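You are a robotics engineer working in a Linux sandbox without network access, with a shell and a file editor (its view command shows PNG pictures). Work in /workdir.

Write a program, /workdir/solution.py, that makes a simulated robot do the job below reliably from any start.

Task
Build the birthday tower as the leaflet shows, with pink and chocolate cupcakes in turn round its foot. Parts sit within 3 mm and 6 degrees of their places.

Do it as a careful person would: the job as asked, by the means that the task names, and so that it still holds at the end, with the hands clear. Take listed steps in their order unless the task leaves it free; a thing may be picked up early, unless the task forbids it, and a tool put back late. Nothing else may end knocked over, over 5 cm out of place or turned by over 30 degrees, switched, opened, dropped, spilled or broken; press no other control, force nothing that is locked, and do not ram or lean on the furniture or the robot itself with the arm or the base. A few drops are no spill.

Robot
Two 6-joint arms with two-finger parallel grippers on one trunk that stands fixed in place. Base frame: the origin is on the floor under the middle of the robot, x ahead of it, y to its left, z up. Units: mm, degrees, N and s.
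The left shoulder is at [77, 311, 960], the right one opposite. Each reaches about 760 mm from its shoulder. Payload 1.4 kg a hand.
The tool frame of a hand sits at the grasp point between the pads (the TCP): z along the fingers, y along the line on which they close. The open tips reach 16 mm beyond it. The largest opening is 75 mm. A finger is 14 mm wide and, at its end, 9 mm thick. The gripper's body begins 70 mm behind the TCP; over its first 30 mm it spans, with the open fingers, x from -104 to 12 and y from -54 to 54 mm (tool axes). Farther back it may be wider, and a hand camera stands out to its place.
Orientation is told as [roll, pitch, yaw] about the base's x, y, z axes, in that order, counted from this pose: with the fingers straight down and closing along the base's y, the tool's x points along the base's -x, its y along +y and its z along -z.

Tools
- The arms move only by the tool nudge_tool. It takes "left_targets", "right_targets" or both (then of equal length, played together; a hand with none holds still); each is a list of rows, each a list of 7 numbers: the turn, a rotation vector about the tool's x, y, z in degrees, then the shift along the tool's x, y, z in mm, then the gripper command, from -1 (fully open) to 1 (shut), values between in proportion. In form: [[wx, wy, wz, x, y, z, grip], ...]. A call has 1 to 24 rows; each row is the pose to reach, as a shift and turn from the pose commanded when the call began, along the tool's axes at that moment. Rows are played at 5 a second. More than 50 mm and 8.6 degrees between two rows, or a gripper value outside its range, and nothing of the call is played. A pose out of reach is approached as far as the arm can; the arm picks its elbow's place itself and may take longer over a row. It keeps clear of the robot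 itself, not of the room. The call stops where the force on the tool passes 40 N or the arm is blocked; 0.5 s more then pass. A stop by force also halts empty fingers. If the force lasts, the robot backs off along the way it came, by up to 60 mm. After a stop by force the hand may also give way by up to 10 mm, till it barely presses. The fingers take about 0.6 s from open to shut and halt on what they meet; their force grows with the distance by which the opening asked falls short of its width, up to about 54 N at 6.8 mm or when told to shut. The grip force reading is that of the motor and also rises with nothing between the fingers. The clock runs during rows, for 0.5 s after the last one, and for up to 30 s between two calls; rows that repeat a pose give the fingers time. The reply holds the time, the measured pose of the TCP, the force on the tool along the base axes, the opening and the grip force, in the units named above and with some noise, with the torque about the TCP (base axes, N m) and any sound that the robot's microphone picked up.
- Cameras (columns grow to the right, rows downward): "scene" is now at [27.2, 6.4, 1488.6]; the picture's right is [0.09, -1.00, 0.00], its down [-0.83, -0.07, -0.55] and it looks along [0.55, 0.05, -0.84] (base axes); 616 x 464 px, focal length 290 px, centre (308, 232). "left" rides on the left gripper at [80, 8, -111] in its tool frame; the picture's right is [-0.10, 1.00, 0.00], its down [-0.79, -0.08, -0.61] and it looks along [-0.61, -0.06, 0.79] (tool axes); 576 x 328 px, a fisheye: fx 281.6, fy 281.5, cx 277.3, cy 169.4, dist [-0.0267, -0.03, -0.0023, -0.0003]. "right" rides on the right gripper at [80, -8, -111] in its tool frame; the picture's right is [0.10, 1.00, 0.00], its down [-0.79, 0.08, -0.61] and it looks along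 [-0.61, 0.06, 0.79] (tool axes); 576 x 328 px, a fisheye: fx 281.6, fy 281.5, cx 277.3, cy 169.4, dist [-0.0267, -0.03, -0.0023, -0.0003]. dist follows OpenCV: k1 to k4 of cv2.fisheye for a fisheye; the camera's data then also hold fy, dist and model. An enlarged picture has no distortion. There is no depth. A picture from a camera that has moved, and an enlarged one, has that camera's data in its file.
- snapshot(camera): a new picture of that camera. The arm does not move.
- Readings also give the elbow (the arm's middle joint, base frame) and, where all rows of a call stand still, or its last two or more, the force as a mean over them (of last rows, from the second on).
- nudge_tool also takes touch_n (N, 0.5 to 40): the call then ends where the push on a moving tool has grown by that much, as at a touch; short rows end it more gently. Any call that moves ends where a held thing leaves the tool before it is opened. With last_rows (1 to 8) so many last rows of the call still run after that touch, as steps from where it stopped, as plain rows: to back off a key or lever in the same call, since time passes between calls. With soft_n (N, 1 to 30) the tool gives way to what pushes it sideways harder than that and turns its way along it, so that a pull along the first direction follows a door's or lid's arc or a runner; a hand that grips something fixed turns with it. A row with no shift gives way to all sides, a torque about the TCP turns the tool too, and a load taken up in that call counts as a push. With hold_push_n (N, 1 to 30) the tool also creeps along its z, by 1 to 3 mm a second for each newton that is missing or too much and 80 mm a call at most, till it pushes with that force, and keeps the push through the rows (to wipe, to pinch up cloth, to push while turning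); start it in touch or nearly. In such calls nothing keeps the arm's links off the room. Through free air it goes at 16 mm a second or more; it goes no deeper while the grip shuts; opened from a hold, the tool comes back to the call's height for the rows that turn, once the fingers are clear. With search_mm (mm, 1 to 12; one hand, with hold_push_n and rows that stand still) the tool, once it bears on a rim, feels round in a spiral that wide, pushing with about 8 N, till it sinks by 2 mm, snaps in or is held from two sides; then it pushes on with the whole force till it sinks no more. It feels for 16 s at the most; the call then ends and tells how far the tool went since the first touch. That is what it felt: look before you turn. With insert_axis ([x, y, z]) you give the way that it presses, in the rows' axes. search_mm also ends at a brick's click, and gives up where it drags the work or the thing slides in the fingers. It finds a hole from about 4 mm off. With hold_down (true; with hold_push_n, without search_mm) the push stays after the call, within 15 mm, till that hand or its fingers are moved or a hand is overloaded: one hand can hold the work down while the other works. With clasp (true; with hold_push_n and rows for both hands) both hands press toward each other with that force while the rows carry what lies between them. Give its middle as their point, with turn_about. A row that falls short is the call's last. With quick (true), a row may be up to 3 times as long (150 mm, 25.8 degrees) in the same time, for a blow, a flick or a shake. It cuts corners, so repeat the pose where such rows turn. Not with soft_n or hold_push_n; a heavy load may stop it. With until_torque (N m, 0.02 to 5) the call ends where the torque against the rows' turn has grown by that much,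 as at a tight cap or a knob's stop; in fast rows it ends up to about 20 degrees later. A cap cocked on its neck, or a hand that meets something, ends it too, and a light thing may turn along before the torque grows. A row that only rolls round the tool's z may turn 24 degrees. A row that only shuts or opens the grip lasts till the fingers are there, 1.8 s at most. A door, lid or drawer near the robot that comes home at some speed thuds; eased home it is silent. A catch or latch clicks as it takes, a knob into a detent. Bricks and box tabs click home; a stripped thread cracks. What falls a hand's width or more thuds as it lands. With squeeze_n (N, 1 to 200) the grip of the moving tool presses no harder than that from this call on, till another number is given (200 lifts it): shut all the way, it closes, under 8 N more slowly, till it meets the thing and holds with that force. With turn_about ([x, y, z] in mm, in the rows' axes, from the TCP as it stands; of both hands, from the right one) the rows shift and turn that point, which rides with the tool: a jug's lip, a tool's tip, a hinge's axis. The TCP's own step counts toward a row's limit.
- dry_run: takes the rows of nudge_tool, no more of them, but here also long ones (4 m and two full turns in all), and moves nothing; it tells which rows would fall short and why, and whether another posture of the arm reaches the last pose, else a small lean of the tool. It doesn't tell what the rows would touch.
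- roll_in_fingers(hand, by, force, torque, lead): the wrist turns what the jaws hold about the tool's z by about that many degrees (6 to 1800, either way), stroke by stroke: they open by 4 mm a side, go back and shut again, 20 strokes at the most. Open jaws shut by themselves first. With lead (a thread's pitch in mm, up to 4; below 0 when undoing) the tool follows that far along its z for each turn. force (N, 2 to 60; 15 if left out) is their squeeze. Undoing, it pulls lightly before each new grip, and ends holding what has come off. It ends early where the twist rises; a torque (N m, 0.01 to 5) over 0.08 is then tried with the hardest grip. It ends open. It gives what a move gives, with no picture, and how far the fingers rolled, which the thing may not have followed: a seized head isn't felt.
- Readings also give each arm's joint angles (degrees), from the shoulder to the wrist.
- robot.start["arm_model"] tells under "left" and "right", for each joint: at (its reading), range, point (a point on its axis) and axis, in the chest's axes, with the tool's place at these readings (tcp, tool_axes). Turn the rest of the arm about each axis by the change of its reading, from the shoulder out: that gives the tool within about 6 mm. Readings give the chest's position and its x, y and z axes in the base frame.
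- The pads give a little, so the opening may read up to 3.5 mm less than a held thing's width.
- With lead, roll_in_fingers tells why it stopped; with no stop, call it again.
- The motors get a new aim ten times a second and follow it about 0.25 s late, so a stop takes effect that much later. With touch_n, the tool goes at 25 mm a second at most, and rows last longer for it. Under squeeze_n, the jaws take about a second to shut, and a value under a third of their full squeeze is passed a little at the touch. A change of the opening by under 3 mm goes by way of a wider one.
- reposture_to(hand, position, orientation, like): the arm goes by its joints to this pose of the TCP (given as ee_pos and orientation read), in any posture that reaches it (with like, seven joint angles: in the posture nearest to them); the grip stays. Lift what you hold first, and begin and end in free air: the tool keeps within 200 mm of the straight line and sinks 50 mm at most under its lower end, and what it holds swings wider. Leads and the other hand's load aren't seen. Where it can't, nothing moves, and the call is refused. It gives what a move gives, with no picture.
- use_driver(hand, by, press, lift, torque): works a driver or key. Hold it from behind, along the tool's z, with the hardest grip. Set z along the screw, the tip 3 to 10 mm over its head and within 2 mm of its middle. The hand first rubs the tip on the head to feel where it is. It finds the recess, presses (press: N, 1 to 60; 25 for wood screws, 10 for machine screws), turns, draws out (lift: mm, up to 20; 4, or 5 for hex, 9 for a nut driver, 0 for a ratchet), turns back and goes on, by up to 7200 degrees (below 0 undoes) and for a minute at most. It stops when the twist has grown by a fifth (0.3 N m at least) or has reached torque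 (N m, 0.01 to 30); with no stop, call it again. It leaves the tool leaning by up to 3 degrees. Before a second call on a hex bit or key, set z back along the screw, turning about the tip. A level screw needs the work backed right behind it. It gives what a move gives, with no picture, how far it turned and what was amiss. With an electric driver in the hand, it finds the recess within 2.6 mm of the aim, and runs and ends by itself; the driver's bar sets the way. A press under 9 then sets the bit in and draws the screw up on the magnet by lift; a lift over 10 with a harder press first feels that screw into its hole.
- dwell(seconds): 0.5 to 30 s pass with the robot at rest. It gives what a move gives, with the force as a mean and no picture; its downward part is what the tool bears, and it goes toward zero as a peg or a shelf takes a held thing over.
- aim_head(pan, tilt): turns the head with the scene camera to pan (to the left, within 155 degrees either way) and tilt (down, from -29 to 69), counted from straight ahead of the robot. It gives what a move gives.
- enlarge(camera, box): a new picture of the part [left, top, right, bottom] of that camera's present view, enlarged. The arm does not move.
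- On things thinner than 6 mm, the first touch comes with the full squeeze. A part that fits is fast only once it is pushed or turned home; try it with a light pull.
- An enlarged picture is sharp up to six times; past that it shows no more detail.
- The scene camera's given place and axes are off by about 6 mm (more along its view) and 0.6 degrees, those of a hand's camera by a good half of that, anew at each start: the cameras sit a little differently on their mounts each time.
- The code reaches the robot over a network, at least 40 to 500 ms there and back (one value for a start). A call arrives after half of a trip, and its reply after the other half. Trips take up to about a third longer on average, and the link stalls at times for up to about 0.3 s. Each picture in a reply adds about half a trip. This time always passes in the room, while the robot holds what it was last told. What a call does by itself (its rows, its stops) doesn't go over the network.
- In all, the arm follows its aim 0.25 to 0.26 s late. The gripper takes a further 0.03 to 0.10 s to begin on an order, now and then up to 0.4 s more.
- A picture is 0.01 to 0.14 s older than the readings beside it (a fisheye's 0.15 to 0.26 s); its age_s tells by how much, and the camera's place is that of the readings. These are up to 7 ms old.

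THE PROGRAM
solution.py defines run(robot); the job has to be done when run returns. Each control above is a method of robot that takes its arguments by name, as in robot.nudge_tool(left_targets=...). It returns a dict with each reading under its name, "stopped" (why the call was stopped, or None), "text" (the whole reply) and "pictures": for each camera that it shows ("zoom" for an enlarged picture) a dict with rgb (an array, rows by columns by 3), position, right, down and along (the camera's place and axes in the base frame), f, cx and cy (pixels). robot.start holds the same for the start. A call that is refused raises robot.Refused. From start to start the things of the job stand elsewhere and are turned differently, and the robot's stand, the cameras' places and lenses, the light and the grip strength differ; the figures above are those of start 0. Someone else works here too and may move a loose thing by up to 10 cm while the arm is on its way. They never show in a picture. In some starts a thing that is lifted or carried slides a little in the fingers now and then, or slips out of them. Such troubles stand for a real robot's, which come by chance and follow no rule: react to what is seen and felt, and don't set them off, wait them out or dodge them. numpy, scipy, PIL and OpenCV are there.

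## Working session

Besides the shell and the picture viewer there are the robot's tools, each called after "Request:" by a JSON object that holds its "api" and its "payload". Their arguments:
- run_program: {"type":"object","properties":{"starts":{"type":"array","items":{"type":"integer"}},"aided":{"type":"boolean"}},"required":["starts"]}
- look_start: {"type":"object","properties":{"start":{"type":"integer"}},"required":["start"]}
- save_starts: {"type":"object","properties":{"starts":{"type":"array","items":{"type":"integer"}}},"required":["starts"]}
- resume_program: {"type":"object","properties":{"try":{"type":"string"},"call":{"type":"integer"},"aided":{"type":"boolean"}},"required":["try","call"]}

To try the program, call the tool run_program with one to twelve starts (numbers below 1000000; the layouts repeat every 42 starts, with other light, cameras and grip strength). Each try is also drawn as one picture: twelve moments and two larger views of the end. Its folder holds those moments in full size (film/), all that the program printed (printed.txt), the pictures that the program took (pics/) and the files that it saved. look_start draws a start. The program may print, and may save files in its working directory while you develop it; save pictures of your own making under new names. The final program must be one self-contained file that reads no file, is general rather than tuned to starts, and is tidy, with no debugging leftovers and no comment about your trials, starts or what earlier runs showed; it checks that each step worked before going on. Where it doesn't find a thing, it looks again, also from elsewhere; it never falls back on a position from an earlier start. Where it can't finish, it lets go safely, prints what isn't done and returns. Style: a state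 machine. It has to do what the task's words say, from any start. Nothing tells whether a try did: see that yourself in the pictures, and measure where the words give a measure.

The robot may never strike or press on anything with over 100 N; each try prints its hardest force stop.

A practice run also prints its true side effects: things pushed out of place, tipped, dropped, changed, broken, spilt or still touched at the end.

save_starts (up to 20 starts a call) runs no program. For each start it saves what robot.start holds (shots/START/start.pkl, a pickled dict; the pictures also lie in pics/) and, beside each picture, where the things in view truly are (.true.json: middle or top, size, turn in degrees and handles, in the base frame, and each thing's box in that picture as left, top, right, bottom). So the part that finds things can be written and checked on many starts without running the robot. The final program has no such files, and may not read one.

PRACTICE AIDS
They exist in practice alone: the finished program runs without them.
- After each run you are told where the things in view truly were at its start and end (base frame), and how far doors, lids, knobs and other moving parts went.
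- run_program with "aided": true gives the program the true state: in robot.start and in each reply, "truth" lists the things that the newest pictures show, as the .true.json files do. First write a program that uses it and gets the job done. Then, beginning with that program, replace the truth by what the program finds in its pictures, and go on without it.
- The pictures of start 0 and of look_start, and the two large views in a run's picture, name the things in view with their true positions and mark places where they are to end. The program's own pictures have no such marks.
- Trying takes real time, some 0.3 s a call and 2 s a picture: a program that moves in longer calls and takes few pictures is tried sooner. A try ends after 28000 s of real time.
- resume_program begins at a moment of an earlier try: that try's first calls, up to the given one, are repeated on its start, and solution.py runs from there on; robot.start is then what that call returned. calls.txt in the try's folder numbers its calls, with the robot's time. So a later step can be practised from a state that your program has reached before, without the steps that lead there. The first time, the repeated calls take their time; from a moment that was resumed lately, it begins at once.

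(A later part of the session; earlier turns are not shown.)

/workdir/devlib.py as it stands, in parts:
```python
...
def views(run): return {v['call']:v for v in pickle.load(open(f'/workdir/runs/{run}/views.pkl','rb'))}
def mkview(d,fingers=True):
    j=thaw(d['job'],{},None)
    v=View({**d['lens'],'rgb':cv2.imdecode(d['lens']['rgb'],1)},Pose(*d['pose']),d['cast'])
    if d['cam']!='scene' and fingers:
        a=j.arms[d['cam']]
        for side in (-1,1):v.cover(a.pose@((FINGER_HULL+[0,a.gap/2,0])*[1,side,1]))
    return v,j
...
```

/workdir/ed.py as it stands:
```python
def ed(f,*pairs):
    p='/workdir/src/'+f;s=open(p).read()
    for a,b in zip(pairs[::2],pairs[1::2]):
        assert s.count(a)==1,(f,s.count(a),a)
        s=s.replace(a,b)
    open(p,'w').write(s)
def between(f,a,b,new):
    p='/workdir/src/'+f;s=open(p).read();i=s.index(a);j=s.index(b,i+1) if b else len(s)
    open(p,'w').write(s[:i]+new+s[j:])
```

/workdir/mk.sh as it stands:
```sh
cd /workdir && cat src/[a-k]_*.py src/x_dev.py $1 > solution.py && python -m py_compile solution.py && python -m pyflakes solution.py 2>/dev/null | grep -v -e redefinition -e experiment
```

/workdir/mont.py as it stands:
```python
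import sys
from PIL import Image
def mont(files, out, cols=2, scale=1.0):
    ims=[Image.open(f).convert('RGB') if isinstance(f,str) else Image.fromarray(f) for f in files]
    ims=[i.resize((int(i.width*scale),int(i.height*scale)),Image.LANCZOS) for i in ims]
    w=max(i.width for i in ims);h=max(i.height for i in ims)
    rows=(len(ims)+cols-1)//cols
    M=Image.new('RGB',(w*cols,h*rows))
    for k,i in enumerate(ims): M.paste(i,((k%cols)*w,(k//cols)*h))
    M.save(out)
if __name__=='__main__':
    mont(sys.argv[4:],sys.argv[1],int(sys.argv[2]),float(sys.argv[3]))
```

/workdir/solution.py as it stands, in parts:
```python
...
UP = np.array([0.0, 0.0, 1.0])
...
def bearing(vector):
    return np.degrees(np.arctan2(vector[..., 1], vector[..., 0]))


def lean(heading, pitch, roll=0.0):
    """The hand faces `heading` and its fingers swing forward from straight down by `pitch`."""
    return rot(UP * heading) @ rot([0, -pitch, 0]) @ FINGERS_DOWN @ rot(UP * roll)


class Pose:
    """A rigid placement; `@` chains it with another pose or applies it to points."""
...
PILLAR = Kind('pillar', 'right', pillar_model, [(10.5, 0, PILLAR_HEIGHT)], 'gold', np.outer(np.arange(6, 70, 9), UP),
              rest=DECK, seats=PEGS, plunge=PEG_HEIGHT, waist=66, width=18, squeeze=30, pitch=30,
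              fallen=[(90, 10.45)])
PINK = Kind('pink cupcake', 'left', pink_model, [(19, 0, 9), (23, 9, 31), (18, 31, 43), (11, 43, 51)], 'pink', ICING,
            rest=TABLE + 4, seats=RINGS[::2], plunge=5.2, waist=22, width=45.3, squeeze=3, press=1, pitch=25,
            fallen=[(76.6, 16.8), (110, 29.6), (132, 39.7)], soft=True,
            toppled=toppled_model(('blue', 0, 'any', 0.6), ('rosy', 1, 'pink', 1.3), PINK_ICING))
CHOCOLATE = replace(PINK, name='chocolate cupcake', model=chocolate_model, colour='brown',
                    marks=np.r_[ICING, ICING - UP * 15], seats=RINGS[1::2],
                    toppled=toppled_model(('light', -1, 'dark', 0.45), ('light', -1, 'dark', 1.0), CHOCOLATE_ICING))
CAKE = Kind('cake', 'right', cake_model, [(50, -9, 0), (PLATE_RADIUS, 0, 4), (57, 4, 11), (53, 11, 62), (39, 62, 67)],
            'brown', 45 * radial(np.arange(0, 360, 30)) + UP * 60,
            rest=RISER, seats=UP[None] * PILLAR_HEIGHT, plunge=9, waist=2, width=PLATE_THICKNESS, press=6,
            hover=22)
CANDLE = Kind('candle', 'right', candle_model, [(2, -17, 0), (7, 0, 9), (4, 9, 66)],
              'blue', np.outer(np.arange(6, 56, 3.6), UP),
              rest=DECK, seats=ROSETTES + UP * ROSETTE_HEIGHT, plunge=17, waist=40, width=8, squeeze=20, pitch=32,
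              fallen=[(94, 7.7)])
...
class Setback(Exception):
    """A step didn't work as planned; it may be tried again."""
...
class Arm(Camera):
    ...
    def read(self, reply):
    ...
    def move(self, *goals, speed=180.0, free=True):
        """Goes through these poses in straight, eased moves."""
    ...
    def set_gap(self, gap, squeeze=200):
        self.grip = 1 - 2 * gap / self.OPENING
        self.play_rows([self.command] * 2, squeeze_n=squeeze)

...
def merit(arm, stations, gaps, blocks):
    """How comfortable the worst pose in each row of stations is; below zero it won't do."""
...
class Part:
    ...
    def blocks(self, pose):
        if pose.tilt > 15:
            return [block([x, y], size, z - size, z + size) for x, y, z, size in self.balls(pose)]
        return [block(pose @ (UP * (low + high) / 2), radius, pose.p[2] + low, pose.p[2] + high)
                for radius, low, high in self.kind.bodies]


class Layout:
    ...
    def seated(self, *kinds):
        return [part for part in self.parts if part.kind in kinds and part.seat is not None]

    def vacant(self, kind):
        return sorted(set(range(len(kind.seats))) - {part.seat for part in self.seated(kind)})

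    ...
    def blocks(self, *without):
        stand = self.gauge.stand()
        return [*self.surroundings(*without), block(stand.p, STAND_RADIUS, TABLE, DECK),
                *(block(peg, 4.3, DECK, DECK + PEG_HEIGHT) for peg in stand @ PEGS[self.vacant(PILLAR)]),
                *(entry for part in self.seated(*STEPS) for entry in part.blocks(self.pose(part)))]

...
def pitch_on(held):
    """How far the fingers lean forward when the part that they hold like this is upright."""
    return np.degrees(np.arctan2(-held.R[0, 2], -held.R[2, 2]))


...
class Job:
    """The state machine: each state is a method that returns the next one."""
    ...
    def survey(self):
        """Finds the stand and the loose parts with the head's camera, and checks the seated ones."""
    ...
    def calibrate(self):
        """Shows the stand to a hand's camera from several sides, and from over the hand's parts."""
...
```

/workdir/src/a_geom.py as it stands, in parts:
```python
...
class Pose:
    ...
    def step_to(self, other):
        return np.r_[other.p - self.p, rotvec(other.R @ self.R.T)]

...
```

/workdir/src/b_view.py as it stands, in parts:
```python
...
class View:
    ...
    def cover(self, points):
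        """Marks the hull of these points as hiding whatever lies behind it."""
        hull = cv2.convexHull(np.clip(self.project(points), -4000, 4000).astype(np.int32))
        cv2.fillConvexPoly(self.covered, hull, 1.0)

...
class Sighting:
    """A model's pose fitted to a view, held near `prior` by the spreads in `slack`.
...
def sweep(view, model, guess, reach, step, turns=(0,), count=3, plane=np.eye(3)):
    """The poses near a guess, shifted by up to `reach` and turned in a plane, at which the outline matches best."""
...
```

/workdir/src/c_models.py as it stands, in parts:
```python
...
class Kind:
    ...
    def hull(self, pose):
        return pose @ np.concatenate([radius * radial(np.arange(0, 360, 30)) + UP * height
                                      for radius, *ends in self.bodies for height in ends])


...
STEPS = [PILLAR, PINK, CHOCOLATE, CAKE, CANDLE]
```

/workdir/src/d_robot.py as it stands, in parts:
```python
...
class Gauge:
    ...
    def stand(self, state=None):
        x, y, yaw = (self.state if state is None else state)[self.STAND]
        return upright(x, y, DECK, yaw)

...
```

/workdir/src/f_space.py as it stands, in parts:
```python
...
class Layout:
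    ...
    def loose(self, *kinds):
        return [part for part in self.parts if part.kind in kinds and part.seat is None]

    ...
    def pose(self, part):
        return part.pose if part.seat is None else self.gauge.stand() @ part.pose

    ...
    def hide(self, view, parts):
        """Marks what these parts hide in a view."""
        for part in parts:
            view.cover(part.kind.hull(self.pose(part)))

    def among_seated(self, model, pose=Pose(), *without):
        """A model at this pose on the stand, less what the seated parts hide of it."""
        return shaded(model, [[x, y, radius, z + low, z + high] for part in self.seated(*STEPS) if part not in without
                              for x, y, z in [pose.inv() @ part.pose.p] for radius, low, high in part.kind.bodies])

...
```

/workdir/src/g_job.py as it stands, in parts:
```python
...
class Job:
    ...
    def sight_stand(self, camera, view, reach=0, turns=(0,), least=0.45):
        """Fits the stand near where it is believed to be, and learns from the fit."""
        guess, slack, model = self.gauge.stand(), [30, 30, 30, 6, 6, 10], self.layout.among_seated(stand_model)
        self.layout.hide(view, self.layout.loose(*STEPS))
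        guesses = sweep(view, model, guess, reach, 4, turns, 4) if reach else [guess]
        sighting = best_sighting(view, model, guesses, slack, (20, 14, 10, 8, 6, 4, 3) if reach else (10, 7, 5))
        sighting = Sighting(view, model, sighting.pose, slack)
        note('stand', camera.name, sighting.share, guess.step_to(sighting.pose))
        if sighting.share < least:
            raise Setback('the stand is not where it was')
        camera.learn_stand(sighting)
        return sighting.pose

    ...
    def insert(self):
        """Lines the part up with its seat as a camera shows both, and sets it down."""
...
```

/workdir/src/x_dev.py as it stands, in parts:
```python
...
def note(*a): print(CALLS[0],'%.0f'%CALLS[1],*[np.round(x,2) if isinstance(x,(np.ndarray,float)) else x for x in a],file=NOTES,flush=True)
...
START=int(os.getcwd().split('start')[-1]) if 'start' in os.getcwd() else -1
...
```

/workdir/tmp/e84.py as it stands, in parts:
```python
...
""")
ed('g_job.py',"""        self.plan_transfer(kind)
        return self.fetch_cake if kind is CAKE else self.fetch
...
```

```bash
cd /workdir; export OMP_NUM_THREADS=1; cat > tmp/st1.py <<'E'
import sys;sys.path.insert(0,'/workdir')
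from devlib import *
for run,call in (('071_start96',488),('071_start92',481),('071_start93',579),('069_start108',337),('069_start97',89),('071_start90',109),('069_start111',48),('069_start97',50)):
    V=views(run);d=V[max(c for c in V if c<=call)];view,j=mkview(d);L=j.layout
    if j.held and d['cam']!='scene':view.cover(j.part.kind.hull(j.arm.pose@j.held))
    guess,slack,model=j.gauge.stand(),[30,30,30,6,6,10],L.among_seated(stand_model);L.hide(view,L.loose(*STEPS))
    t=time.time();a=Sighting(view,model,guess,slack,(10,7,5));a=Sighting(view,model,a.pose,slack);t1=time.time()-t
    g=Sighting(view,model,guess,[1,1,1,0.2,0.2,0.5],(7,5,3));b=Sighting(view,model,g.pose,slack,(10,7,5));b=Sighting(view,model,b.pose,slack)
    c=Sighting(view,model,g.pose,slack)
    print(run,call,d['cam'],'%.2f'%t1,*['%.2f %s'%(s.share,guess.step_to(s.pose).round(1)) for s in (a,b,c)])
E
python3 tmp/st1.py; sed -n '/^484 /,/^520 /p' runs/071_start96/notes.txt | cut -c1-160 | head -40
```

```text
071_start96 488 left 0.13 0.55 [ 1.1  2.5 10.6  1.7 -6.   1.1] 0.87 [ 1.8  2.2  1.4 -0.1 -0.   0.4] 0.87 [ 1.8  2.1  1.4 -0.1 -0.   0.4]
071_start92 481 scene 0.14 0.22 [ 1.4 -0.6 -1.7  0.6 -0.3  0.1] 0.21 [ 1.5 -0.6 -1.8  0.6 -0.3  0.1] 0.21 [ 1.4 -0.6 -1.8  0.5 -0.3  0.1]
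071_start93 579 scene 0.16 0.23 [ 2.1  0.3 -3.  -0.3 -0.2 -0.2] 0.23 [ 2.1  0.3 -3.  -0.3 -0.2 -0.2] 0.23 [ 2.   0.3 -2.9 -0.3 -0.2 -0.2]
069_start108 337 left 0.11 0.64 [ 1.4  2.5  2.   0.1 -0.1  0.6] 0.64 [ 1.4  2.5  2.   0.1 -0.1  0.6] 0.64 [ 1.4  2.5  2.   0.1 -0.1  0.6]
069_start97 89 right 0.14 0.50 [ 0.3  0.3  0.2  0.3 -0.1  0.2] 0.50 [ 0.3  0.3  0.2  0.3 -0.1  0.2] 0.51 [ 0.4  0.3  0.1  0.4 -0.1  0.2]
071_start90 109 right 0.11 0.55 [-0.   0.1  0.2  0.  -0.2 -0.2] 0.55 [-0.   0.1  0.2  0.  -0.2 -0.2] 0.55 [-0.   0.1  0.2  0.  -0.2 -0.2]
069_start111 48 left 0.12 0.14 [-0.2  0.4 -0.6  0.7 -0.6  2.5] 0.14 [ 3.2  3.1 -1.1 -1.3 -0.7 -0.8] 0.13 [ 1.1  1.4 -0.7  0.1 -0.4  1.3]
069_start97 50 left 0.13 0.11 [ 8.2  2.7 -8.9  2.2  1.1  1.5] 0.12 [-1.  13.2  0.9  3.6  3.8  1.7] 0.02 [-1.4  2.2  4.9  0.3 -0.4  1.7]
484 1101 cradle [42.2 42.2 42.2 42.2] 0.68
484 1101 gap 42.2 [-2.58  0.21 -0.03 -0.17  0.36 -0.35]
484 1101 weak 42.2 0.2
486 1106 STATE carry
486 1106 carry 7.27 1.04
487 1112 STATE insert
488 1112 held 0.8 [-1.71 -0.72  0.39  0.04  2.24 -0.02] 42.2 0.7
488 1112 in hand [ 0.22 -0.59  1.14 -0.31  2.22 -0.01]
488 1112 stand left 0.53 [ 1.07  2.52 10.85  1.74 -6.12  1.1 ]
488 1112 seat [-1.17 -0.92 20.22] 2.21
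489 1114 lagging [ 0.12 -0.49  0.7   0.75  0.19 -0.  ]
490 1116   settle 0 [-0.05 -0.28  0.8 ] [-0.05 -0.28  0.8 ] [-0.28 -0.46 -0.1 ]
491 1118 insert [-0.46  0.07  0.29] [-0.16 -0.14 -0.01]
492 1118 grip (0.8666666666666667, -1.889766661639328) (0.9310344827586207, -0.00816678145554306)
494 1121 held 0.81 [-0.96 -0.14  0.74  0.24  2.01 -0.18] 42.2 0.7
494 1121 in hand [ 0.14 -0.06  0.31 -0.52  1.96  0.03]
494 1121 stand left 0.85 [-0.42 -0.59  0.31 -0.09  0.16  0.01]
494 1121 seat [ 0.3   2.07 15.11] 2.18
496 1125   settle 1 [ 0.84 -0.51 -0.35] [ 0.38  0.5  -0.3 ] [ 0.36  0.17 -0.49]
497 1127 insert [ 0.18 -0.19 -0.41] [0.12 0.07 0.16]
498 1127 grip (0.8666666666666667, -2.179385674922173) (0.8709677419354839, 2.25542222068691)
500 1130 held 0.85 [-0.52  0.01 -0.78  0.43  1.25 -0.35] 42.2 0.3
500 1130 in hand [ 0.05 -0.01  0.9  -0.69  1.19  0.02]
500 1130 stand left 0.82 [ 0.57  0.02  0.08 -0.13  0.01  0.21]
500 1130 seat [-1.11 -0.91 17.32] 1.41
502 1134   settle 1 [ 0.28  0.74 -1.22] [-0.29  0.3  -0.94] [ 0.15  0.01 -0.22]
503 1135 insert [-2.71 -1.56  0.42] [0.35 0.32 0.02]
504 1135 grip (0.8666666666666667, -0.1582145388998697) (0.9354838709677419, 1.5344195028138756)
504 1135 STATE release
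507 1141 STATE inspect
508 1141 placed 0.91
508 1141 stand left 0.8 [-0.01 -0.78  0.05 -0.11 -0.07 -0.07]
510 1146 stand left 0.81 [-0.47  0.56 -1.01  0.13  0.28 -0.04]
510 1146 ring 0.48 [ 0.39 -1.11  0.38 -0.42 -0.37 -7.86] 0.56
510 1146 STATE choose
510 1146 STATE turn
510 1146 turn [-69.3  69.3   0. ] 93.77 [467.37   3.42 762.  ] (0, 20) 6.34
513 1153 stand left 0.96 [ 0.01 -0.37 -0.29 -0.11 -0.03 -0.08]
516 1160   settle 2 [ 0.04 -1.53 -5.16] [-1.46  0.26 -1.31] [ 0.2   0.14 -0.11]
517 1162 ring gap 48.8
```

```bash
cd /workdir; export OMP_NUM_THREADS=1; python3 - <<'E'
from ed import *
ed('g_job.py', """        guesses = sweep(view, model, guess, reach, 4, turns, 4) if reach else [guess]
""", """        if reach:
            guesses = sweep(view, model, guess, reach, 4, turns, 4)
        else:
            guesses = [guess, Sighting(view, model, guess, [1, 1, 1, 0.2, 0.2, 0.5], (7, 5, 3)).pose]
""")
E
for d in runs/05[1-9]_* runs/06* runs/07[013]*; do grep -H "Setback" $d/printed.txt 2>/dev/null; done | sed 's/.*Setback: //; s/row [0-9]*/row N/' | sort | uniq -c | sort -rn | cut -c1-170
```

```text
      9 the left arm finds no clear way.
      7 the right hand does not come to rest in its place.
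      7 the left arm was held up: stopped in row N (left hand): the held thing left the tool; the commanded pose is now the measured one.
      6 the chocolate cupcake is not where it was.
      6 no grip on a chocolate cupcake has room.
      6 another cupcake has been put beside it.
      4 the stand is not where it was.
      4 the pink cupcake slipped out.
      3 the chocolate cupcake slipped out.
      3 emulated slip.
      2 the pink cupcake is not where it was.
      2 the pink cupcake is not to be seen in the fingers.
      2 the left hand does not come to rest in its place.
      2 the left arm was held up: out of reach.
      2 the left arm cannot reach there.
      2 the cake is not where it was.
      2 no grip on a pillar has room.
      1 the right arm was held up: out of reach.
      1 the fingers missed the pink cupcake.
      1 the fingers missed the candle.
      1 the chocolate cupcake does not go into its seat.
      1 the cake does not go into its seat.
```

```bash
cd /workdir; ls runs/073_start30/film; cat runs/073_start30/printed.txt; python3 build.py; sed -n '/^def spot_stand/,$p' src/e_find.py | head -120
```

```text
00_0s.png
01_56s.png
02_83s.png
03_143s.png
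04_182s.png
05_257s.png
06_321s.png
07_443s.png
08_549s.png
09_755s.png
10_884s.png
11_1009s.png
The tower is built.
unused []
undefined set()
2106 lines; longest 120 ; over 125: 0
def spot_stand(view, model, yaw, doubt):
    """The stand anywhere on the table, turned within `doubt` of `yaw`; or None."""
    places, ring = WORKSPACE + UP * DECK, radial(np.arange(0, 360, 15))
    scores = colour_share(view, 'blue', places, 122 * ring) - colour_share(view, 'blue', places, 140 * ring)
    guesses = [guess for index in peaks(places, scores, 0.2, 100, 2) for half in (-doubt, 0)
               for guess in sweep(view, model, upright(*places[index], yaw + half), 8, 2, range(0, doubt, 3), 1)]
    sighting = guesses and best_sighting(view, model, guesses, [20, 20, 10, 0.7, 0.7, 10], (8, 6, 4, 3, 2))
    return sighting if sighting and sighting.share > 0.5 else None


def spot_astray(view, kind, seat, share):
    """The pose of a part that fits a view clearly better off its seat than the given share in it, or None."""
    if share >= 0.55:
        return None
    sighting = best_sighting(view, kind.model, sweep(view, kind.model, seat + UP * 3, 16, 2), [8, 8, 4, 8, 8, 10])
    note('astray', sighting.share, seat.step_to(sighting.pose))
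    return sighting.pose if sighting.share > max(share + 0.15, 0.5) and norm(sighting.pose.p - seat.p) > 4 else None


def fit_together(views, model, guess, slack):
    """The mean share and the pose of a model fitted to several views at once."""
    pose = guess
    for reach in CLOSE_FIT:
        prior, stiffness = guess, np.diag(np.asarray(slack, float) ** -2)
        for view in views:
            sighting = Sighting(view, model, pose, np.linalg.inv(stiffness), (reach,), prior)
            prior, stiffness = sighting.pose, stiffness + sighting.information
        pose = prior
    return np.mean([Sighting(view, model, pose, [1e-3] * 6, CLOSE_FIT[-1:]).share for view in views]), pose


def spot_in_ring(views, kind, seat):
    """The share and the pose of a cupcake that either stands in its ring or leans on the ring's rim."""
    def best(guesses, slack):
        return max((fit_together(views, kind.seated_model, guess, slack) for guess in guesses), key=lambda fit: fit[0])

    perches = [seat.moved(np.r_[UP * 3 + 5 * way, 10 * np.cross(way, UP)]) for way in radial(np.arange(0, 360, 45))]
    _, standing = best([seat], [1, 1, 0.3, 0.5, 0.5, 5])
    _, leaning = best(perches, [1.2, 1.2, 0.5, 2, 2, 5])
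    return best([standing, leaning], [3, 3, 3, 8, 8, 5])
```

```bash
cd /workdir; diff <(cat src/[a-k]_*.py src/x_dev.py) runs/071_start86/solution.py | tail -60; cat src/x_skip.py; grep -n "DROP\|STATE put_back\|STATE study\|SETBACK\|real" runs/071_start86/notes.txt | head -30
```

```text
<     reached = worth > -8
---
>     reached = worth > 0
1152,1153c1152,1153
<     slack, (room_here, room_there) = assess(arm, ends, np.array([start.R, goal.R]), balls, blocks)
<     slack, least_room = slack - 1.5, min(3, room_here - 1, max(room_there - 1, 0))
---
>     slack = assess(arm, ends, np.array([start.R, goal.R]), balls, blocks)[0] - 1.5
>     least_room = min(3, arm.solve(start.p, start.R)[1] - 1)
1511,1514c1511
<         if reach:
<             guesses = sweep(view, model, guess, reach, 4, turns, 4)
<         else:
<             guesses = [guess, Sighting(view, model, guess, [1, 1, 1, 0.2, 0.2, 0.5], (7, 5, 3)).pose]
---
>         guesses = sweep(view, model, guess, reach, 4, turns, 4) if reach else [guess]
1758,1762c1755,1756
<         fallen = [part for part in layout.loose(kind) if part.fallen][:1]
<         standing = [part for part in layout.loose(kind) if not part.fallen]
<         # A toppled cupcake waits till the others of its sort have made room.
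<         parts = layout.strays(kind)[:1] or (standing or fallen if kind.soft else fallen or standing)
<         seat = layout.seat(kind, self.seat)
---
>         fallen = [part for part in layout.loose(kind) if part.fallen]
>         parts, seat = (layout.strays(kind) or fallen)[:1] or layout.loose(kind), layout.seat(kind, self.seat)
1785,1788d1778
<                     if kind.soft and part.upset:
<                         # A finger may edge aside the cupcakes among which this one has come down.
<                         firm = merit(arm, stations, kind.gaps, layout.blocks(*layout.loose(PINK, CHOCOLATE)))
<                         pick = np.minimum(firm, np.maximum(pick, pick / 5))
2090c2080
<                 for place in free for twist in range(-100, 101, 10)]
---
>                 for place in free for twist in range(-60, 61, 10)]
2236a2227,2251
> 
> TOPPLE={86:{('pink',2):('tray',-62,0),('chocolate',4):('tray',55,25)},
>         87:{('pink',4):('tray',55,-20),('chocolate',2):('seat',55,0)},
>         89:{('pink',3):('seat',55,0),('chocolate',3):('tray',-65,20)},
>         90:{('chocolate',1):('tray',55,0),('chocolate',4):('seat',55,0)},
>         92:{('pink',1):('tray',55,15)},
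>         93:{('chocolate',4):('tray',-70,-20)}}.get(START,{})
> def topple(self,where):
>     k=self.part.kind.name.split()[0];key=(k,len(self.layout.seated(self.part.kind))+1)
>     if TOPPLE.get(key,[0])[0]!=where:return
>     _,tilt,twist=TOPPLE.pop(key);arm=self.arm;t=arm.pose;h=bearing(np.cross(t.R[:,1],UP));pitch=pitch_on(self.held)
>     if pitch>0:h=bearing(t.R[:,2])
>     goal=Pose(t.p+UP*(-10 if where=='tray' else 18),lean(h+twist,min(pitch+tilt,85)))
>     note('TOPPLE',k,where,pitch,t.p)
>     try:arm.move(goal,speed=40)
>     except Setback as e:note('topple failed',e);return
>     arm.set_gap(60);self.robot.dwell(seconds=0.5);arm.move(arm.pose+UP*30);self.held=None
>     raise Setback('emulated slip')
> _c3=Job.carry;_i3=Job.insert;_ch3=Job.choose
> def carry(self):topple(self,'tray');return _c3(self)
> def insert(self):topple(self,'seat');return _i3(self)
> def choose(self):
>     if time.time()-T0>1750 and self.layout.vacant(CHOCOLATE) or time.time()-T0>2050:note('WATCHDOG');return None
>     return _ch3(self)
> Job.carry=carry;Job.insert=insert;Job.choose=choose
STEPS[:]=[PILLAR,PINK,CHOCOLATE,CAKE,CANDLE]
_choose=Job.choose
def choose(self):
    if not self.layout.vacant(CHOCOLATE):return self.finish
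    return _choose(self)
Job.choose=choose
294:299 541 SETBACK the chocolate cupcake is not where it was
434:441 795 SETBACK emulated slip
458:453 806 STATE study
473:472 875 STATE put_back
682:639 1162 real 1883.26 cpu 259.31
```

```bash
cd /workdir; grep -H "TOPPLE\|topple failed\|STATE study\| study \|STATE put_back" runs/07[01]_*/notes.txt | cut -c1-190; ls runs | grep "^07" | tr '\n' ' '; diff <(cat src/[a-k]_*.py src/x_dev.py) runs/070_start*[0-9]/solution.py 2>/dev/null | tail -5; ls -t tmp/*.py | head -20
```

```text
runs/070_start111/notes.txt:577 1165 STATE put_back
runs/071_start86/notes.txt:175 323 TOPPLE pink tray 34.5 [449.06 323.43 826.65]
runs/071_start86/notes.txt:175 323 topple failed the left arm cannot reach there
runs/071_start86/notes.txt:435 786 TOPPLE chocolate tray 24.43 [598.72 315.66 824.6 ]
runs/071_start86/notes.txt:453 806 STATE study
runs/071_start86/notes.txt:456 841 study (0.93, [605.0, 297.0, 768.0], 76, -144)
runs/071_start86/notes.txt:472 875 STATE put_back
runs/071_start87/notes.txt:277 571 TOPPLE pink tray 34.67 [636.59 241.61 824.76]
runs/071_start87/notes.txt:296 597 STATE study
runs/071_start87/notes.txt:299 622 study (0.91, [624.0, 258.0, 766.0], 109, 139)
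runs/071_start87/notes.txt:312 651 STATE put_back
runs/071_start87/notes.txt:435 918 TOPPLE chocolate seat 24.64 [339.49 -69.43 805.27]
runs/071_start87/notes.txt:451 940 STATE study
runs/071_start87/notes.txt:454 979 study (0.66, [337.0, -59.0, 787.0], 0, 36) (0.72, [332.0, -64.0, 785.0], 74, -175)
runs/071_start87/notes.txt:472 1018 STATE put_back
runs/071_start87/notes.txt:488 1042 STATE study
runs/071_start87/notes.txt:490 1080 study (0.55, [371.0, 249.0, 771.0], 0, -53) (0.94, [375.0, 239.0, 767.0], 74, 170)
runs/071_start87/notes.txt:503 1111 STATE put_back
runs/071_start89/notes.txt:239 438 TOPPLE pink seat 34.54 [344.76  42.13 803.94]
runs/071_start89/notes.txt:239 438 topple failed the left arm cannot reach there
runs/071_start89/notes.txt:395 715 TOPPLE chocolate tray 24.99 [520.49 298.81 827.59]
runs/071_start89/notes.txt:395 715 topple failed the left arm cannot reach there
runs/071_start90/notes.txt:338 668 TOPPLE chocolate tray 24.8 [387.64 258.83 828.95]
runs/071_start90/notes.txt:338 668 topple failed the left arm cannot reach there
runs/071_start90/notes.txt:451 893 TOPPLE chocolate seat 29.7 [345.45  38.87 806.9 ]
runs/071_start90/notes.txt:451 893 topple failed the left arm cannot reach there
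runs/071_start92/notes.txt:166 359 TOPPLE pink tray 35.06 [445.15 241.08 830.11]
runs/071_start92/notes.txt:166 359 topple failed the left arm cannot reach there
runs/071_start93/notes.txt:453 804 TOPPLE chocolate tray 44.48 [684.44 191.62 822.22]
runs/071_start93/notes.txt:453 804 topple failed the left arm cannot reach there
runs/071_start93/notes.txt:501 879 STATE put_back
runs/071_start93/notes.txt:519 903 STATE study
runs/071_start93/notes.txt:521 934 study (0.67, [453.0, 313.0, 770.0], 0, 41) (0.74, [454.0, 314.0, 770.0], 79, -50)
070_start111 071_start86 071_start87 071_start89 071_start90 071_start92 071_start93 071_start95 071_start96 071_start98 071_start99 072_start100 072_start87 072_start90 072_start93 072_start96 072_start97 072_start98 072_start99 073_start30 073_start31 073_start32 073_start33 073_start34 073_start35 073_start36 073_start37 073_start38 073_start39 ---
>                 for place in free for twist in range(-60, 61, 10)]
2236a2227,2228
> RESUME=('069_start111',481)
> STOP[START]=2
tmp/st1.py
tmp/r36f.py
tmp/r36e.py
tmp/g_job_before.py
tmp/r36d.py
tmp/r36c.py
tmp/r36b.py
tmp/r36.py
tmp/s8.py
tmp/xp4.py
tmp/s7.py
tmp/s6.py
tmp/xp3.py
tmp/r.py
tmp/s5.py
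tmp/e84.py
tmp/s4.py
tmp/e83.py
tmp/s3.py
tmp/s2.py
```

```bash
cd /workdir; cat > tmp/xp5.py <<'E'

STEPS[:]=[PINK,CHOCOLATE,PILLAR,CAKE,CANDLE]
TOPPLE={36:(2,55,0,(0,-22)),30:(1,55,-40,(0,0)),31:(2,55,30,(0,0)),33:(1,-62,0,(0,0)),34:(2,55,-30,(-10,0)),37:(3,55,10,(0,10)),38:(1,-62,-30,(0,0)),39:(1,55,0,(5,-25))}.get(START)
DONE=[0,0]
def topple(self):
    if DONE[0] or self.part.kind is not PINK or len(self.layout.seated(PINK))+1!=TOPPLE[0]:return
    _,tilt,twist,off=TOPPLE;arm=self.arm;t=arm.pose;pitch=pitch_on(self.held);h=bearing(t.R[:,2])
    C=[(abs(tw-twist)+abs(tl-tilt)+0.5*dz,Pose(t.p+[*off,dz-12],lean(h+tw,min(pitch+tl,85)))) for tw in range(-90,91,10) for tl in (tilt,np.copysign(48,tilt),-tilt) for dz in (0,10,20)]
    w=merit(arm,[[g] for _,g in C],43,self.layout.blocks())
    goal=min((c for c,x in zip(C,w) if x>2),key=lambda c:c[0],default=None)
    if not goal:note('topple failed');return
    goal=goal[1];DONE[0]=1;note('TOPPLE',pitch,goal.p,goal.R[:,2])
    arm.move(t+UP*25,goal+UP*25,goal,speed=60)
    arm.set_gap(60);self.robot.dwell(seconds=0.5);arm.move(arm.pose+UP*30);self.held=None
    raise Setback('emulated slip')
_c3=Job.carry;_ch3=Job.choose;_pb=Job.put_back
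def carry(self):topple(self);return _c3(self)
def put_back(self):DONE[1]=1;return _pb(self)
def choose(self):
    if time.time()-T0>880 or not self.layout.vacant(PINK) or DONE[1] and not any(p.fallen for p in self.layout.parts):note('WATCHDOG');return None
    return _ch3(self)
Job.carry=carry;Job.choose=choose;Job.put_back=put_back
def experiment(j):
    j.arms['right'].calibrated=True
    j.survey();j.calibrate();j.run(j.survey)
E
sh mk.sh tmp/xp5.py; python3 -c "import ast;ast.parse(open('solution.py').read())"; tail -3 solution.py
```

```text
def experiment(j):
    j.arms['right'].calibrated=True
    j.survey();j.calibrate();j.run(j.survey)
```

Request:
{"api": "run_program", "payload": {"starts": [36,30,31,33,34,37,38,39]}}

```text
start 36: the program ran to its end; ended at 529 s after 231 calls; force stops 0; side effects: none; picture: runs/075_start36/film.png
truly, at the start (base frame, mm): blue tower stand middle [459.0, -88.0, 759.0], turned -81.0 degrees; pink cupcake middle [408.0, 242.0, 769.0], turned -3.0 degrees; chocolate cupcake middle [404.0, 164.0, 769.0], turned 44.0 degrees; pink cupcake middle [480.0, 160.0, 769.0], turned 91.0 degrees; chocolate cupcake middle [484.0, 238.0, 769.0], turned 138.0 degrees; pink cupcake middle [560.0, 233.0, 769.0], turned -175.0 degrees; chocolate cupcake middle [556.0, 156.0, 769.0], turned -128.0 degrees; pink cupcake middle [643.0, 249.0, 769.0], turned -173.0 degrees; chocolate cupcake middle [632.0, 151.0, 769.0], turned -34.0 degrees; gold pillar middle [381.0, -314.0, 809.0], turned -78.0 degrees; striped candle middle [332.0, -325.0, 786.0], turned -78.0 degrees; gold pillar middle [392.0, -361.0, 809.0], turned -78.0 degrees; striped candle middle [343.0, -372.0, 786.0], turned -78.0 degrees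; gold pillar middle [402.0, -408.0, 809.0], turned -78.0 degrees; striped candle middle [353.0, -418.0, 786.0], turned -78.0 degrees; gold pillar middle [412.0, -455.0, 809.0], turned -78.0 degrees
truly, at the end (base frame, mm): blue tower stand middle [424.0, -55.0, 759.0], turned 88.0 degrees; pink cupcake middle [421.0, -152.0, 787.0], turned 134.0 degrees; chocolate cupcake middle [404.0, 164.0, 769.0], turned 44.0 degrees; pink cupcake middle [420.0, 254.0, 769.0], turned 178.0 degrees; chocolate cupcake middle [484.0, 238.0, 769.0], turned 138.0 degrees; pink cupcake middle [522.0, -59.0, 787.0], turned -50.0 degrees; chocolate cupcake middle [556.0, 156.0, 769.0], turned -128.0 degrees; pink cupcake middle [327.0, -52.0, 787.0], turned 178.0 degrees; chocolate cupcake middle [632.0, 151.0, 769.0], turned -34.0 degrees; gold pillar middle [381.0, -314.0, 809.0], turned -78.0 degrees; striped candle middle [332.0, -325.0, 786.0], turned -78.0 degrees; gold pillar middle [392.0, -361.0, 809.0], turned -78.0 degrees; striped candle middle [343.0, -372.0, 786.0], turned -78.0 degrees; gold pillar middle [402.0, -408.0, 809.0], turned -78.0 degrees; striped candle middle [353.0, -418.0, 786.0], turned -78.0 degrees; gold pillar middle [412.0, -455.0, 809.0], turned -78.0 degrees
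Setback: emulated slip.
Setback: the pink cupcake is not where it was.
Not done: 1 of 4 (pink cupcake) not in place.
Not done: 4 of 4 (chocolate cupcake) not in place.
Not done: 4 of 4 (pillar) not in place.
Not done: 1 of 1 (cake) not in place.
Not done: 4 of 4 (candle) not in place.

start 30: the program ran to its end; ended at 429 s after 219 calls; force stops 0; side effects: none; picture: runs/075_start30/film.png
truly, at the start (base frame, mm): blue tower stand middle [455.0, -28.0, 759.0], turned -92.0 degrees; pink cupcake middle [328.0, 290.0, 769.0], turned -126.0 degrees; chocolate cupcake middle [339.0, 184.0, 769.0], turned 58.0 degrees; pink cupcake middle [410.0, 197.0, 769.0], turned 90.0 degrees; chocolate cupcake middle [416.0, 275.0, 769.0], turned 137.0 degrees; pink cupcake middle [492.0, 269.0, 769.0], turned -176.0 degrees; chocolate cupcake middle [486.0, 191.0, 769.0], turned -129.0 degrees; pink cupcake middle [568.0, 264.0, 769.0], turned -82.0 degrees; chocolate cupcake middle [562.0, 186.0, 769.0], turned -35.0 degrees; gold pillar middle [322.0, -227.0, 809.0], turned -87.0 degrees; striped candle middle [272.0, -230.0, 786.0], turned -87.0 degrees; gold pillar middle [325.0, -275.0, 809.0], turned -87.0 degrees; striped candle middle [275.0, -278.0, 786.0], turned -87.0 degrees; gold pillar middle [328.0, -323.0, 809.0], turned -87.0 degrees; striped candle middle [278.0, -326.0, 786.0], turned -87.0 degrees; gold pillar middle [331.0, -371.0, 809.0], turned -87.0 degrees
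truly, at the end (base frame, mm): blue tower stand middle [439.0, -15.0, 759.0], turned 99.0 degrees; pink cupcake middle [333.0, 291.0, 769.0], turned -78.0 degrees; chocolate cupcake middle [338.0, 183.0, 769.0], turned 58.0 degrees; pink cupcake middle [538.0, 1.0, 787.0], turned -109.0 degrees; chocolate cupcake middle [415.0, 274.0, 769.0], turned 137.0 degrees; pink cupcake middle [455.0, -113.0, 787.0], turned -4.0 degrees; chocolate cupcake middle [485.0, 191.0, 769.0], turned -129.0 degrees; pink cupcake middle [424.0, 82.0, 787.0], turned -145.0 degrees; chocolate cupcake middle [561.0, 186.0, 769.0], turned -35.0 degrees; gold pillar middle [322.0, -227.0, 809.0], turned -87.0 degrees; striped candle middle [272.0, -230.0, 786.0], turned -87.0 degrees; gold pillar middle [325.0, -275.0, 809.0], turned -87.0 degrees; striped candle middle [275.0, -278.0, 786.0], turned -87.0 degrees; gold pillar middle [328.0, -323.0, 809.0], turned -87.0 degrees; striped candle middle [278.0, -326.0, 786.0], turned -87.0 degrees; gold pillar middle [331.0, -371.0, 809.0], turned -87.0 degrees
Setback: emulated slip.
Not done: 1 of 4 (pink cupcake) not in place.
Not done: 4 of 4 (chocolate cupcake) not in place.
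Not done: 4 of 4 (pillar) not in place.
Not done: 1 of 1 (cake) not in place.
Not done: 4 of 4 (candle) not in place.

start 31: the program ran to its end; ended at 434 s after 202 calls; force stops 0; side effects: none; picture: runs/075_start31/film.png
truly, at the start (base frame, mm): blue tower stand middle [527.0, -72.0, 759.0], turned -91.0 degrees; pink cupcake middle [417.0, 233.0, 769.0], turned 3.0 degrees; chocolate cupcake middle [405.0, 159.0, 769.0], turned 164.0 degrees; pink cupcake middle [497.0, 160.0, 769.0], turned 97.0 degrees; chocolate cupcake middle [493.0, 238.0, 769.0], turned 144.0 degrees; pink cupcake middle [568.0, 242.0, 769.0], turned -169.0 degrees; chocolate cupcake middle [573.0, 164.0, 769.0], turned -122.0 degrees; pink cupcake middle [644.0, 247.0, 769.0], turned -75.0 degrees; chocolate cupcake middle [659.0, 172.0, 769.0], turned 1.0 degrees; gold pillar middle [431.0, -298.0, 809.0], turned -89.0 degrees; striped candle middle [381.0, -300.0, 786.0], turned -89.0 degrees; gold pillar middle [432.0, -346.0, 809.0], turned -89.0 degrees; striped candle middle [382.0, -348.0, 786.0], turned -89.0 degrees; gold pillar middle [433.0, -394.0, 809.0], turned -89.0 degrees; striped candle middle [383.0, -396.0, 786.0], turned -89.0 degrees; gold pillar middle [435.0, -442.0, 809.0], turned -89.0 degrees
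truly, at the end (base frame, mm): blue tower stand middle [472.0, -49.0, 759.0], turned 99.0 degrees; pink cupcake middle [569.0, -32.0, 787.0], turned 157.0 degrees; chocolate cupcake middle [405.0, 159.0, 769.0], turned 164.0 degrees; pink cupcake middle [423.0, 234.0, 769.0], turned 178.0 degrees; chocolate cupcake middle [493.0, 238.0, 769.0], turned 144.0 degrees; pink cupcake middle [488.0, -144.0, 787.0], turned -3.0 degrees; chocolate cupcake middle [573.0, 164.0, 769.0], turned -122.0 degrees; pink cupcake middle [457.0, 50.0, 787.0], turned -132.0 degrees; chocolate cupcake middle [659.0, 172.0, 769.0], turned 1.0 degrees; gold pillar middle [431.0, -298.0, 809.0], turned -89.0 degrees; striped candle middle [381.0, -300.0, 786.0], turned -89.0 degrees; gold pillar middle [432.0, -346.0, 809.0], turned -89.0 degrees; striped candle middle [382.0, -348.0, 786.0], turned -89.0 degrees; gold pillar middle [433.0, -394.0, 809.0], turned -89.0 degrees; striped candle middle [383.0, -396.0, 786.0], turned -89.0 degrees; gold pillar middle [435.0, -442.0, 809.0], turned -89.0 degrees
Setback: emulated slip.
Not done: 1 of 4 (pink cupcake) not in place.
Not done: 4 of 4 (chocolate cupcake) not in place.
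Not done: 4 of 4 (pillar) not in place.
Not done: 1 of 1 (cake) not in place.
Not done: 4 of 4 (candle) not in place.

start 33: the program ran to its end; ended at 597 s after 273 calls; force stops 0; side effects: none; picture: runs/075_start33/film.png
truly, at the start (base frame, mm): blue tower stand middle [457.0, -13.0, 759.0], turned -87.0 degrees; pink cupcake middle [382.0, 317.0, 769.0], turned 5.0 degrees; chocolate cupcake middle [388.0, 239.0, 769.0], turned 52.0 degrees; pink cupcake middle [464.0, 246.0, 769.0], turned 99.0 degrees; chocolate cupcake middle [457.0, 323.0, 769.0], turned 146.0 degrees; pink cupcake middle [533.0, 330.0, 769.0], turned -167.0 degrees; chocolate cupcake middle [540.0, 252.0, 769.0], turned -120.0 degrees; pink cupcake middle [609.0, 336.0, 769.0], turned -73.0 degrees; chocolate cupcake middle [615.0, 258.0, 769.0], turned -26.0 degrees; gold pillar middle [425.0, -222.0, 809.0], turned -103.0 degrees; striped candle middle [376.0, -211.0, 786.0], turned -103.0 degrees; gold pillar middle [414.0, -269.0, 809.0], turned -103.0 degrees; striped candle middle [365.0, -258.0, 786.0], turned -103.0 degrees; gold pillar middle [403.0, -316.0, 809.0], turned -103.0 degrees; striped candle middle [354.0, -304.0, 786.0], turned -103.0 degrees; gold pillar middle [391.0, -363.0, 809.0], turned -103.0 degrees
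truly, at the end (base frame, mm): blue tower stand middle [441.0, 2.0, 759.0], turned 101.0 degrees; pink cupcake middle [414.0, 340.0, 766.0], turned -88.0 degrees; chocolate cupcake middle [387.0, 241.0, 769.0], turned 52.0 degrees; pink cupcake middle [539.0, 20.0, 787.0], turned -113.0 degrees; chocolate cupcake middle [459.0, 338.0, 769.0], turned 153.0 degrees; pink cupcake middle [461.0, -95.0, 787.0], turned 10.0 degrees; chocolate cupcake middle [538.0, 253.0, 769.0], turned -121.0 degrees; pink cupcake middle [422.0, 100.0, 787.0], turned -139.0 degrees; chocolate cupcake middle [614.0, 259.0, 769.0], turned -27.0 degrees; gold pillar middle [425.0, -222.0, 809.0], turned -103.0 degrees; striped candle middle [376.0, -211.0, 786.0], turned -103.0 degrees; gold pillar middle [414.0, -269.0, 809.0], turned -103.0 degrees; striped candle middle [365.0, -258.0, 786.0], turned -103.0 degrees; gold pillar middle [403.0, -316.0, 809.0], turned -103.0 degrees; striped candle middle [354.0, -304.0, 786.0], turned -103.0 degrees; gold pillar middle [391.0, -363.0, 809.0], turned -103.0 degrees
Setback: emulated slip.
Setback: the left arm was held up: stopped in row 8 (left hand): the held thing left the tool; the commanded pose is now the measured one.
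Setback: another cupcake has been put beside it.
Not done: 1 of 4 (pink cupcake) not in place.
Not done: 4 of 4 (chocolate cupcake) not in place.
Not done: 4 of 4 (pillar) not in place.
Not done: 1 of 1 (cake) not in place.
Not done: 4 of 4 (candle) not in place.

start 34: the program ran to its end; ended at 457 s after 202 calls; force stops 0; side effects: none; picture: runs/075_start34/film.png
truly, at the start (base frame, mm): blue tower stand middle [488.0, -46.0, 759.0], turned 170.0 degrees; pink cupcake middle [458.0, 291.0, 769.0], turned -9.0 degrees; chocolate cupcake middle [445.0, 214.0, 769.0], turned 38.0 degrees; pink cupcake middle [520.0, 202.0, 769.0], turned 85.0 degrees; chocolate cupcake middle [533.0, 279.0, 769.0], turned 132.0 degrees; pink cupcake middle [608.0, 267.0, 769.0], turned 179.0 degrees; chocolate cupcake middle [595.0, 190.0, 769.0], turned -134.0 degrees; pink cupcake middle [683.0, 255.0, 769.0], turned -87.0 degrees; chocolate cupcake middle [671.0, 178.0, 769.0], turned -40.0 degrees; gold pillar middle [443.0, -287.0, 809.0], turned -84.0 degrees; striped candle middle [393.0, -292.0, 786.0], turned -84.0 degrees; gold pillar middle [448.0, -334.0, 809.0], turned -84.0 degrees; striped candle middle [398.0, -340.0, 786.0], turned -84.0 degrees; gold pillar middle [453.0, -382.0, 809.0], turned -84.0 degrees; striped candle middle [403.0, -387.0, 786.0], turned -84.0 degrees; gold pillar middle [458.0, -430.0, 809.0], turned -84.0 degrees
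truly, at the end (base frame, mm): blue tower stand middle [494.0, -3.0, 759.0], turned 14.0 degrees; pink cupcake middle [591.0, 20.0, 787.0], turned 153.0 degrees; chocolate cupcake middle [445.0, 187.0, 769.0], turned 30.0 degrees; pink cupcake middle [459.0, 294.0, 769.0], turned 165.0 degrees; chocolate cupcake middle [543.0, 278.0, 769.0], turned 141.0 degrees; pink cupcake middle [518.0, -98.0, 787.0], turned -5.0 degrees; chocolate cupcake middle [596.0, 190.0, 769.0], turned -134.0 degrees; pink cupcake middle [472.0, 94.0, 787.0], turned -121.0 degrees; chocolate cupcake middle [671.0, 178.0, 769.0], turned -40.0 degrees; gold pillar middle [443.0, -287.0, 809.0], turned -84.0 degrees; striped candle middle [393.0, -292.0, 786.0], turned -84.0 degrees; gold pillar middle [448.0, -334.0, 809.0], turned -84.0 degrees; striped candle middle [398.0, -340.0, 786.0], turned -84.0 degrees; gold pillar middle [453.0, -382.0, 809.0], turned -84.0 degrees; striped candle middle [403.0, -387.0, 786.0], turned -84.0 degrees; gold pillar middle [458.0, -430.0, 809.0], turned -84.0 degrees
Setback: emulated slip.
Not done: 1 of 4 (pink cupcake) not in place.
Not done: 4 of 4 (chocolate cupcake) not in place.
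Not done: 4 of 4 (pillar) not in place.
Not done: 1 of 1 (cake) not in place.
Not done: 4 of 4 (candle) not in place.

start 37: the program ran to its end; ended at 587 s after 270 calls; force stops 0; side effects: tw cupcake2 broken; picture: runs/075_start37/film.png
truly, at the start (base frame, mm): blue tower stand middle [446.0, -11.0, 759.0], turned -89.0 degrees; pink cupcake middle [391.0, 303.0, 769.0], turned 4.0 degrees; chocolate cupcake middle [397.0, 225.0, 769.0], turned 51.0 degrees; pink cupcake middle [473.0, 231.0, 769.0], turned 98.0 degrees; chocolate cupcake middle [467.0, 308.0, 769.0], turned 145.0 degrees; pink cupcake middle [543.0, 314.0, 769.0], turned -168.0 degrees; chocolate cupcake middle [549.0, 236.0, 769.0], turned -121.0 degrees; pink cupcake middle [638.0, 346.0, 769.0], turned 173.0 degrees; chocolate cupcake middle [624.0, 241.0, 769.0], turned -27.0 degrees; gold pillar middle [438.0, -210.0, 809.0], turned -106.0 degrees; striped candle middle [390.0, -196.0, 786.0], turned -106.0 degrees; gold pillar middle [424.0, -256.0, 809.0], turned -106.0 degrees; striped candle middle [376.0, -242.0, 786.0], turned -106.0 degrees; gold pillar middle [411.0, -302.0, 809.0], turned -106.0 degrees; striped candle middle [363.0, -288.0, 786.0], turned -106.0 degrees; gold pillar middle [397.0, -348.0, 809.0], turned -106.0 degrees
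truly, at the end (base frame, mm): blue tower stand middle [451.0, 4.0, 759.0], turned 101.0 degrees; pink cupcake middle [549.0, 22.0, 787.0], turned 144.0 degrees; chocolate cupcake middle [400.0, 290.0, 769.0], turned 42.0 degrees; pink cupcake middle [472.0, -92.0, 787.0], turned -75.0 degrees; chocolate cupcake middle [479.0, 312.0, 769.0], turned 144.0 degrees; pink cupcake middle [527.0, 318.0, 766.0], turned -99.0 degrees; chocolate cupcake middle [549.0, 236.0, 769.0], turned -121.0 degrees; pink cupcake middle [433.0, 100.0, 787.0], turned 107.0 degrees; chocolate cupcake middle [624.0, 241.0, 769.0], turned -27.0 degrees; gold pillar middle [438.0, -210.0, 809.0], turned -106.0 degrees; striped candle middle [390.0, -196.0, 786.0], turned -106.0 degrees; gold pillar middle [424.0, -256.0, 809.0], turned -106.0 degrees; striped candle middle [376.0, -242.0, 786.0], turned -106.0 degrees; gold pillar middle [411.0, -302.0, 809.0], turned -106.0 degrees; striped candle middle [363.0, -288.0, 786.0], turned -106.0 degrees; gold pillar middle [397.0, -348.0, 809.0], turned -106.0 degrees
Setback: another cupcake has been put beside it.
Setback: emulated slip.
Setback: no grip on a pink cupcake has room.
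Setback: no grip on a pink cupcake has room.
Setback: the pink cupcake is not where it was.
Not done: 1 of 4 (pink cupcake) not in place.
Not done: 4 of 4 (chocolate cupcake) not in place.
Not done: 4 of 4 (pillar) not in place.
Not done: 1 of 1 (cake) not in place.
Not done: 4 of 4 (candle) not in place.

start 38: the program ran to its end; ended at 442 s after 206 calls; force stops 0; side effects: none; picture: runs/075_start38/film.png
truly, at the start (base frame, mm): blue tower stand middle [514.0, -48.0, 759.0], turned -90.0 degrees; pink cupcake middle [356.0, 221.0, 769.0], turned 49.0 degrees; chocolate cupcake middle [375.0, 143.0, 769.0], turned -173.0 degrees; pink cupcake middle [458.0, 171.0, 769.0], turned 100.0 degrees; chocolate cupcake middle [450.0, 249.0, 769.0], turned 147.0 degrees; pink cupcake middle [526.0, 256.0, 769.0], turned -166.0 degrees; chocolate cupcake middle [533.0, 179.0, 769.0], turned -119.0 degrees; pink cupcake middle [601.0, 264.0, 769.0], turned -72.0 degrees; chocolate cupcake middle [609.0, 186.0, 769.0], turned -25.0 degrees; gold pillar middle [380.0, -260.0, 809.0], turned -86.0 degrees; striped candle middle [330.0, -264.0, 786.0], turned -86.0 degrees; gold pillar middle [384.0, -308.0, 809.0], turned -86.0 degrees; striped candle middle [334.0, -312.0, 786.0], turned -86.0 degrees; gold pillar middle [388.0, -356.0, 809.0], turned -86.0 degrees; striped candle middle [338.0, -360.0, 786.0], turned -86.0 degrees; gold pillar middle [391.0, -404.0, 809.0], turned -86.0 degrees
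truly, at the end (base frame, mm): blue tower stand middle [451.0, -44.0, 759.0], turned 97.0 degrees; pink cupcake middle [354.0, 225.0, 769.0], turned 21.0 degrees; chocolate cupcake middle [377.0, 142.0, 769.0], turned -174.0 degrees; pink cupcake middle [549.0, -32.0, 787.0], turned -104.0 degrees; chocolate cupcake middle [450.0, 249.0, 769.0], turned 147.0 degrees; pink cupcake middle [465.0, -141.0, 787.0], turned 1.0 degrees; chocolate cupcake middle [533.0, 179.0, 769.0], turned -119.0 degrees; pink cupcake middle [439.0, 54.0, 787.0], turned -142.0 degrees; chocolate cupcake middle [609.0, 186.0, 769.0], turned -25.0 degrees; gold pillar middle [380.0, -260.0, 809.0], turned -86.0 degrees; striped candle middle [330.0, -264.0, 786.0], turned -86.0 degrees; gold pillar middle [384.0, -308.0, 809.0], turned -86.0 degrees; striped candle middle [334.0, -312.0, 786.0], turned -86.0 degrees; gold pillar middle [388.0, -356.0, 809.0], turned -86.0 degrees; striped candle middle [338.0, -360.0, 786.0], turned -86.0 degrees; gold pillar middle [391.0, -404.0, 809.0], turned -86.0 degrees
Setback: emulated slip.
Not done: 1 of 4 (pink cupcake) not in place.
Not done: 4 of 4 (chocolate cupcake) not in place.
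Not done: 4 of 4 (pillar) not in place.
Not done: 1 of 1 (cake) not in place.
Not done: 4 of 4 (candle) not in place.

start 39: the program ran to its end; ended at 482 s after 216 calls; force stops 0; side effects: none; picture: runs/075_start39/film.png
truly, at the start (base frame, mm): blue tower stand middle [568.0, 8.0, 759.0], turned -84.0 degrees; pink cupcake middle [442.0, 287.0, 769.0], turned 75.0 degrees; chocolate cupcake middle [472.0, 215.0, 769.0], turned 51.0 degrees; pink cupcake middle [548.0, 221.0, 769.0], turned 98.0 degrees; chocolate cupcake middle [551.0, 318.0, 769.0], turned -175.0 degrees; pink cupcake middle [618.0, 304.0, 769.0], turned -168.0 degrees; chocolate cupcake middle [624.0, 227.0, 769.0], turned -121.0 degrees; pink cupcake middle [699.0, 334.0, 769.0], turned 8.0 degrees; chocolate cupcake middle [707.0, 217.0, 769.0], turned 26.0 degrees; gold pillar middle [545.0, -202.0, 809.0], turned -112.0 degrees; striped candle middle [498.0, -183.0, 786.0], turned -112.0 degrees; gold pillar middle [527.0, -246.0, 809.0], turned -112.0 degrees; striped candle middle [480.0, -228.0, 786.0], turned -112.0 degrees; gold pillar middle [509.0, -291.0, 809.0], turned -112.0 degrees; striped candle middle [462.0, -272.0, 786.0], turned -112.0 degrees; gold pillar middle [491.0, -335.0, 809.0], turned -112.0 degrees
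truly, at the end (base frame, mm): blue tower stand middle [531.0, 12.0, 759.0], turned 107.0 degrees; pink cupcake middle [450.0, 289.0, 769.0], turned 152.0 degrees; chocolate cupcake middle [484.0, 213.0, 769.0], turned 51.0 degrees; pink cupcake middle [626.0, 42.0, 787.0], turned -94.0 degrees; chocolate cupcake middle [551.0, 318.0, 769.0], turned -175.0 degrees; pink cupcake middle [562.0, -82.0, 787.0], turned 4.0 degrees; chocolate cupcake middle [624.0, 227.0, 769.0], turned -121.0 degrees; pink cupcake middle [502.0, 107.0, 787.0], turned -34.0 degrees; chocolate cupcake middle [707.0, 217.0, 769.0], turned 26.0 degrees; gold pillar middle [545.0, -202.0, 809.0], turned -112.0 degrees; striped candle middle [498.0, -183.0, 786.0], turned -112.0 degrees; gold pillar middle [527.0, -246.0, 809.0], turned -112.0 degrees; striped candle middle [480.0, -228.0, 786.0], turned -112.0 degrees; gold pillar middle [509.0, -291.0, 809.0], turned -112.0 degrees; striped candle middle [462.0, -272.0, 786.0], turned -112.0 degrees; gold pillar middle [491.0, -335.0, 809.0], turned -112.0 degrees
Setback: emulated slip.
Not done: 1 of 4 (pink cupcake) not in place.
Not done: 4 of 4 (chocolate cupcake) not in place.
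Not done: 4 of 4 (pillar) not in place.
Not done: 1 of 1 (cake) not in place.
Not done: 4 of 4 (candle) not in place.
```

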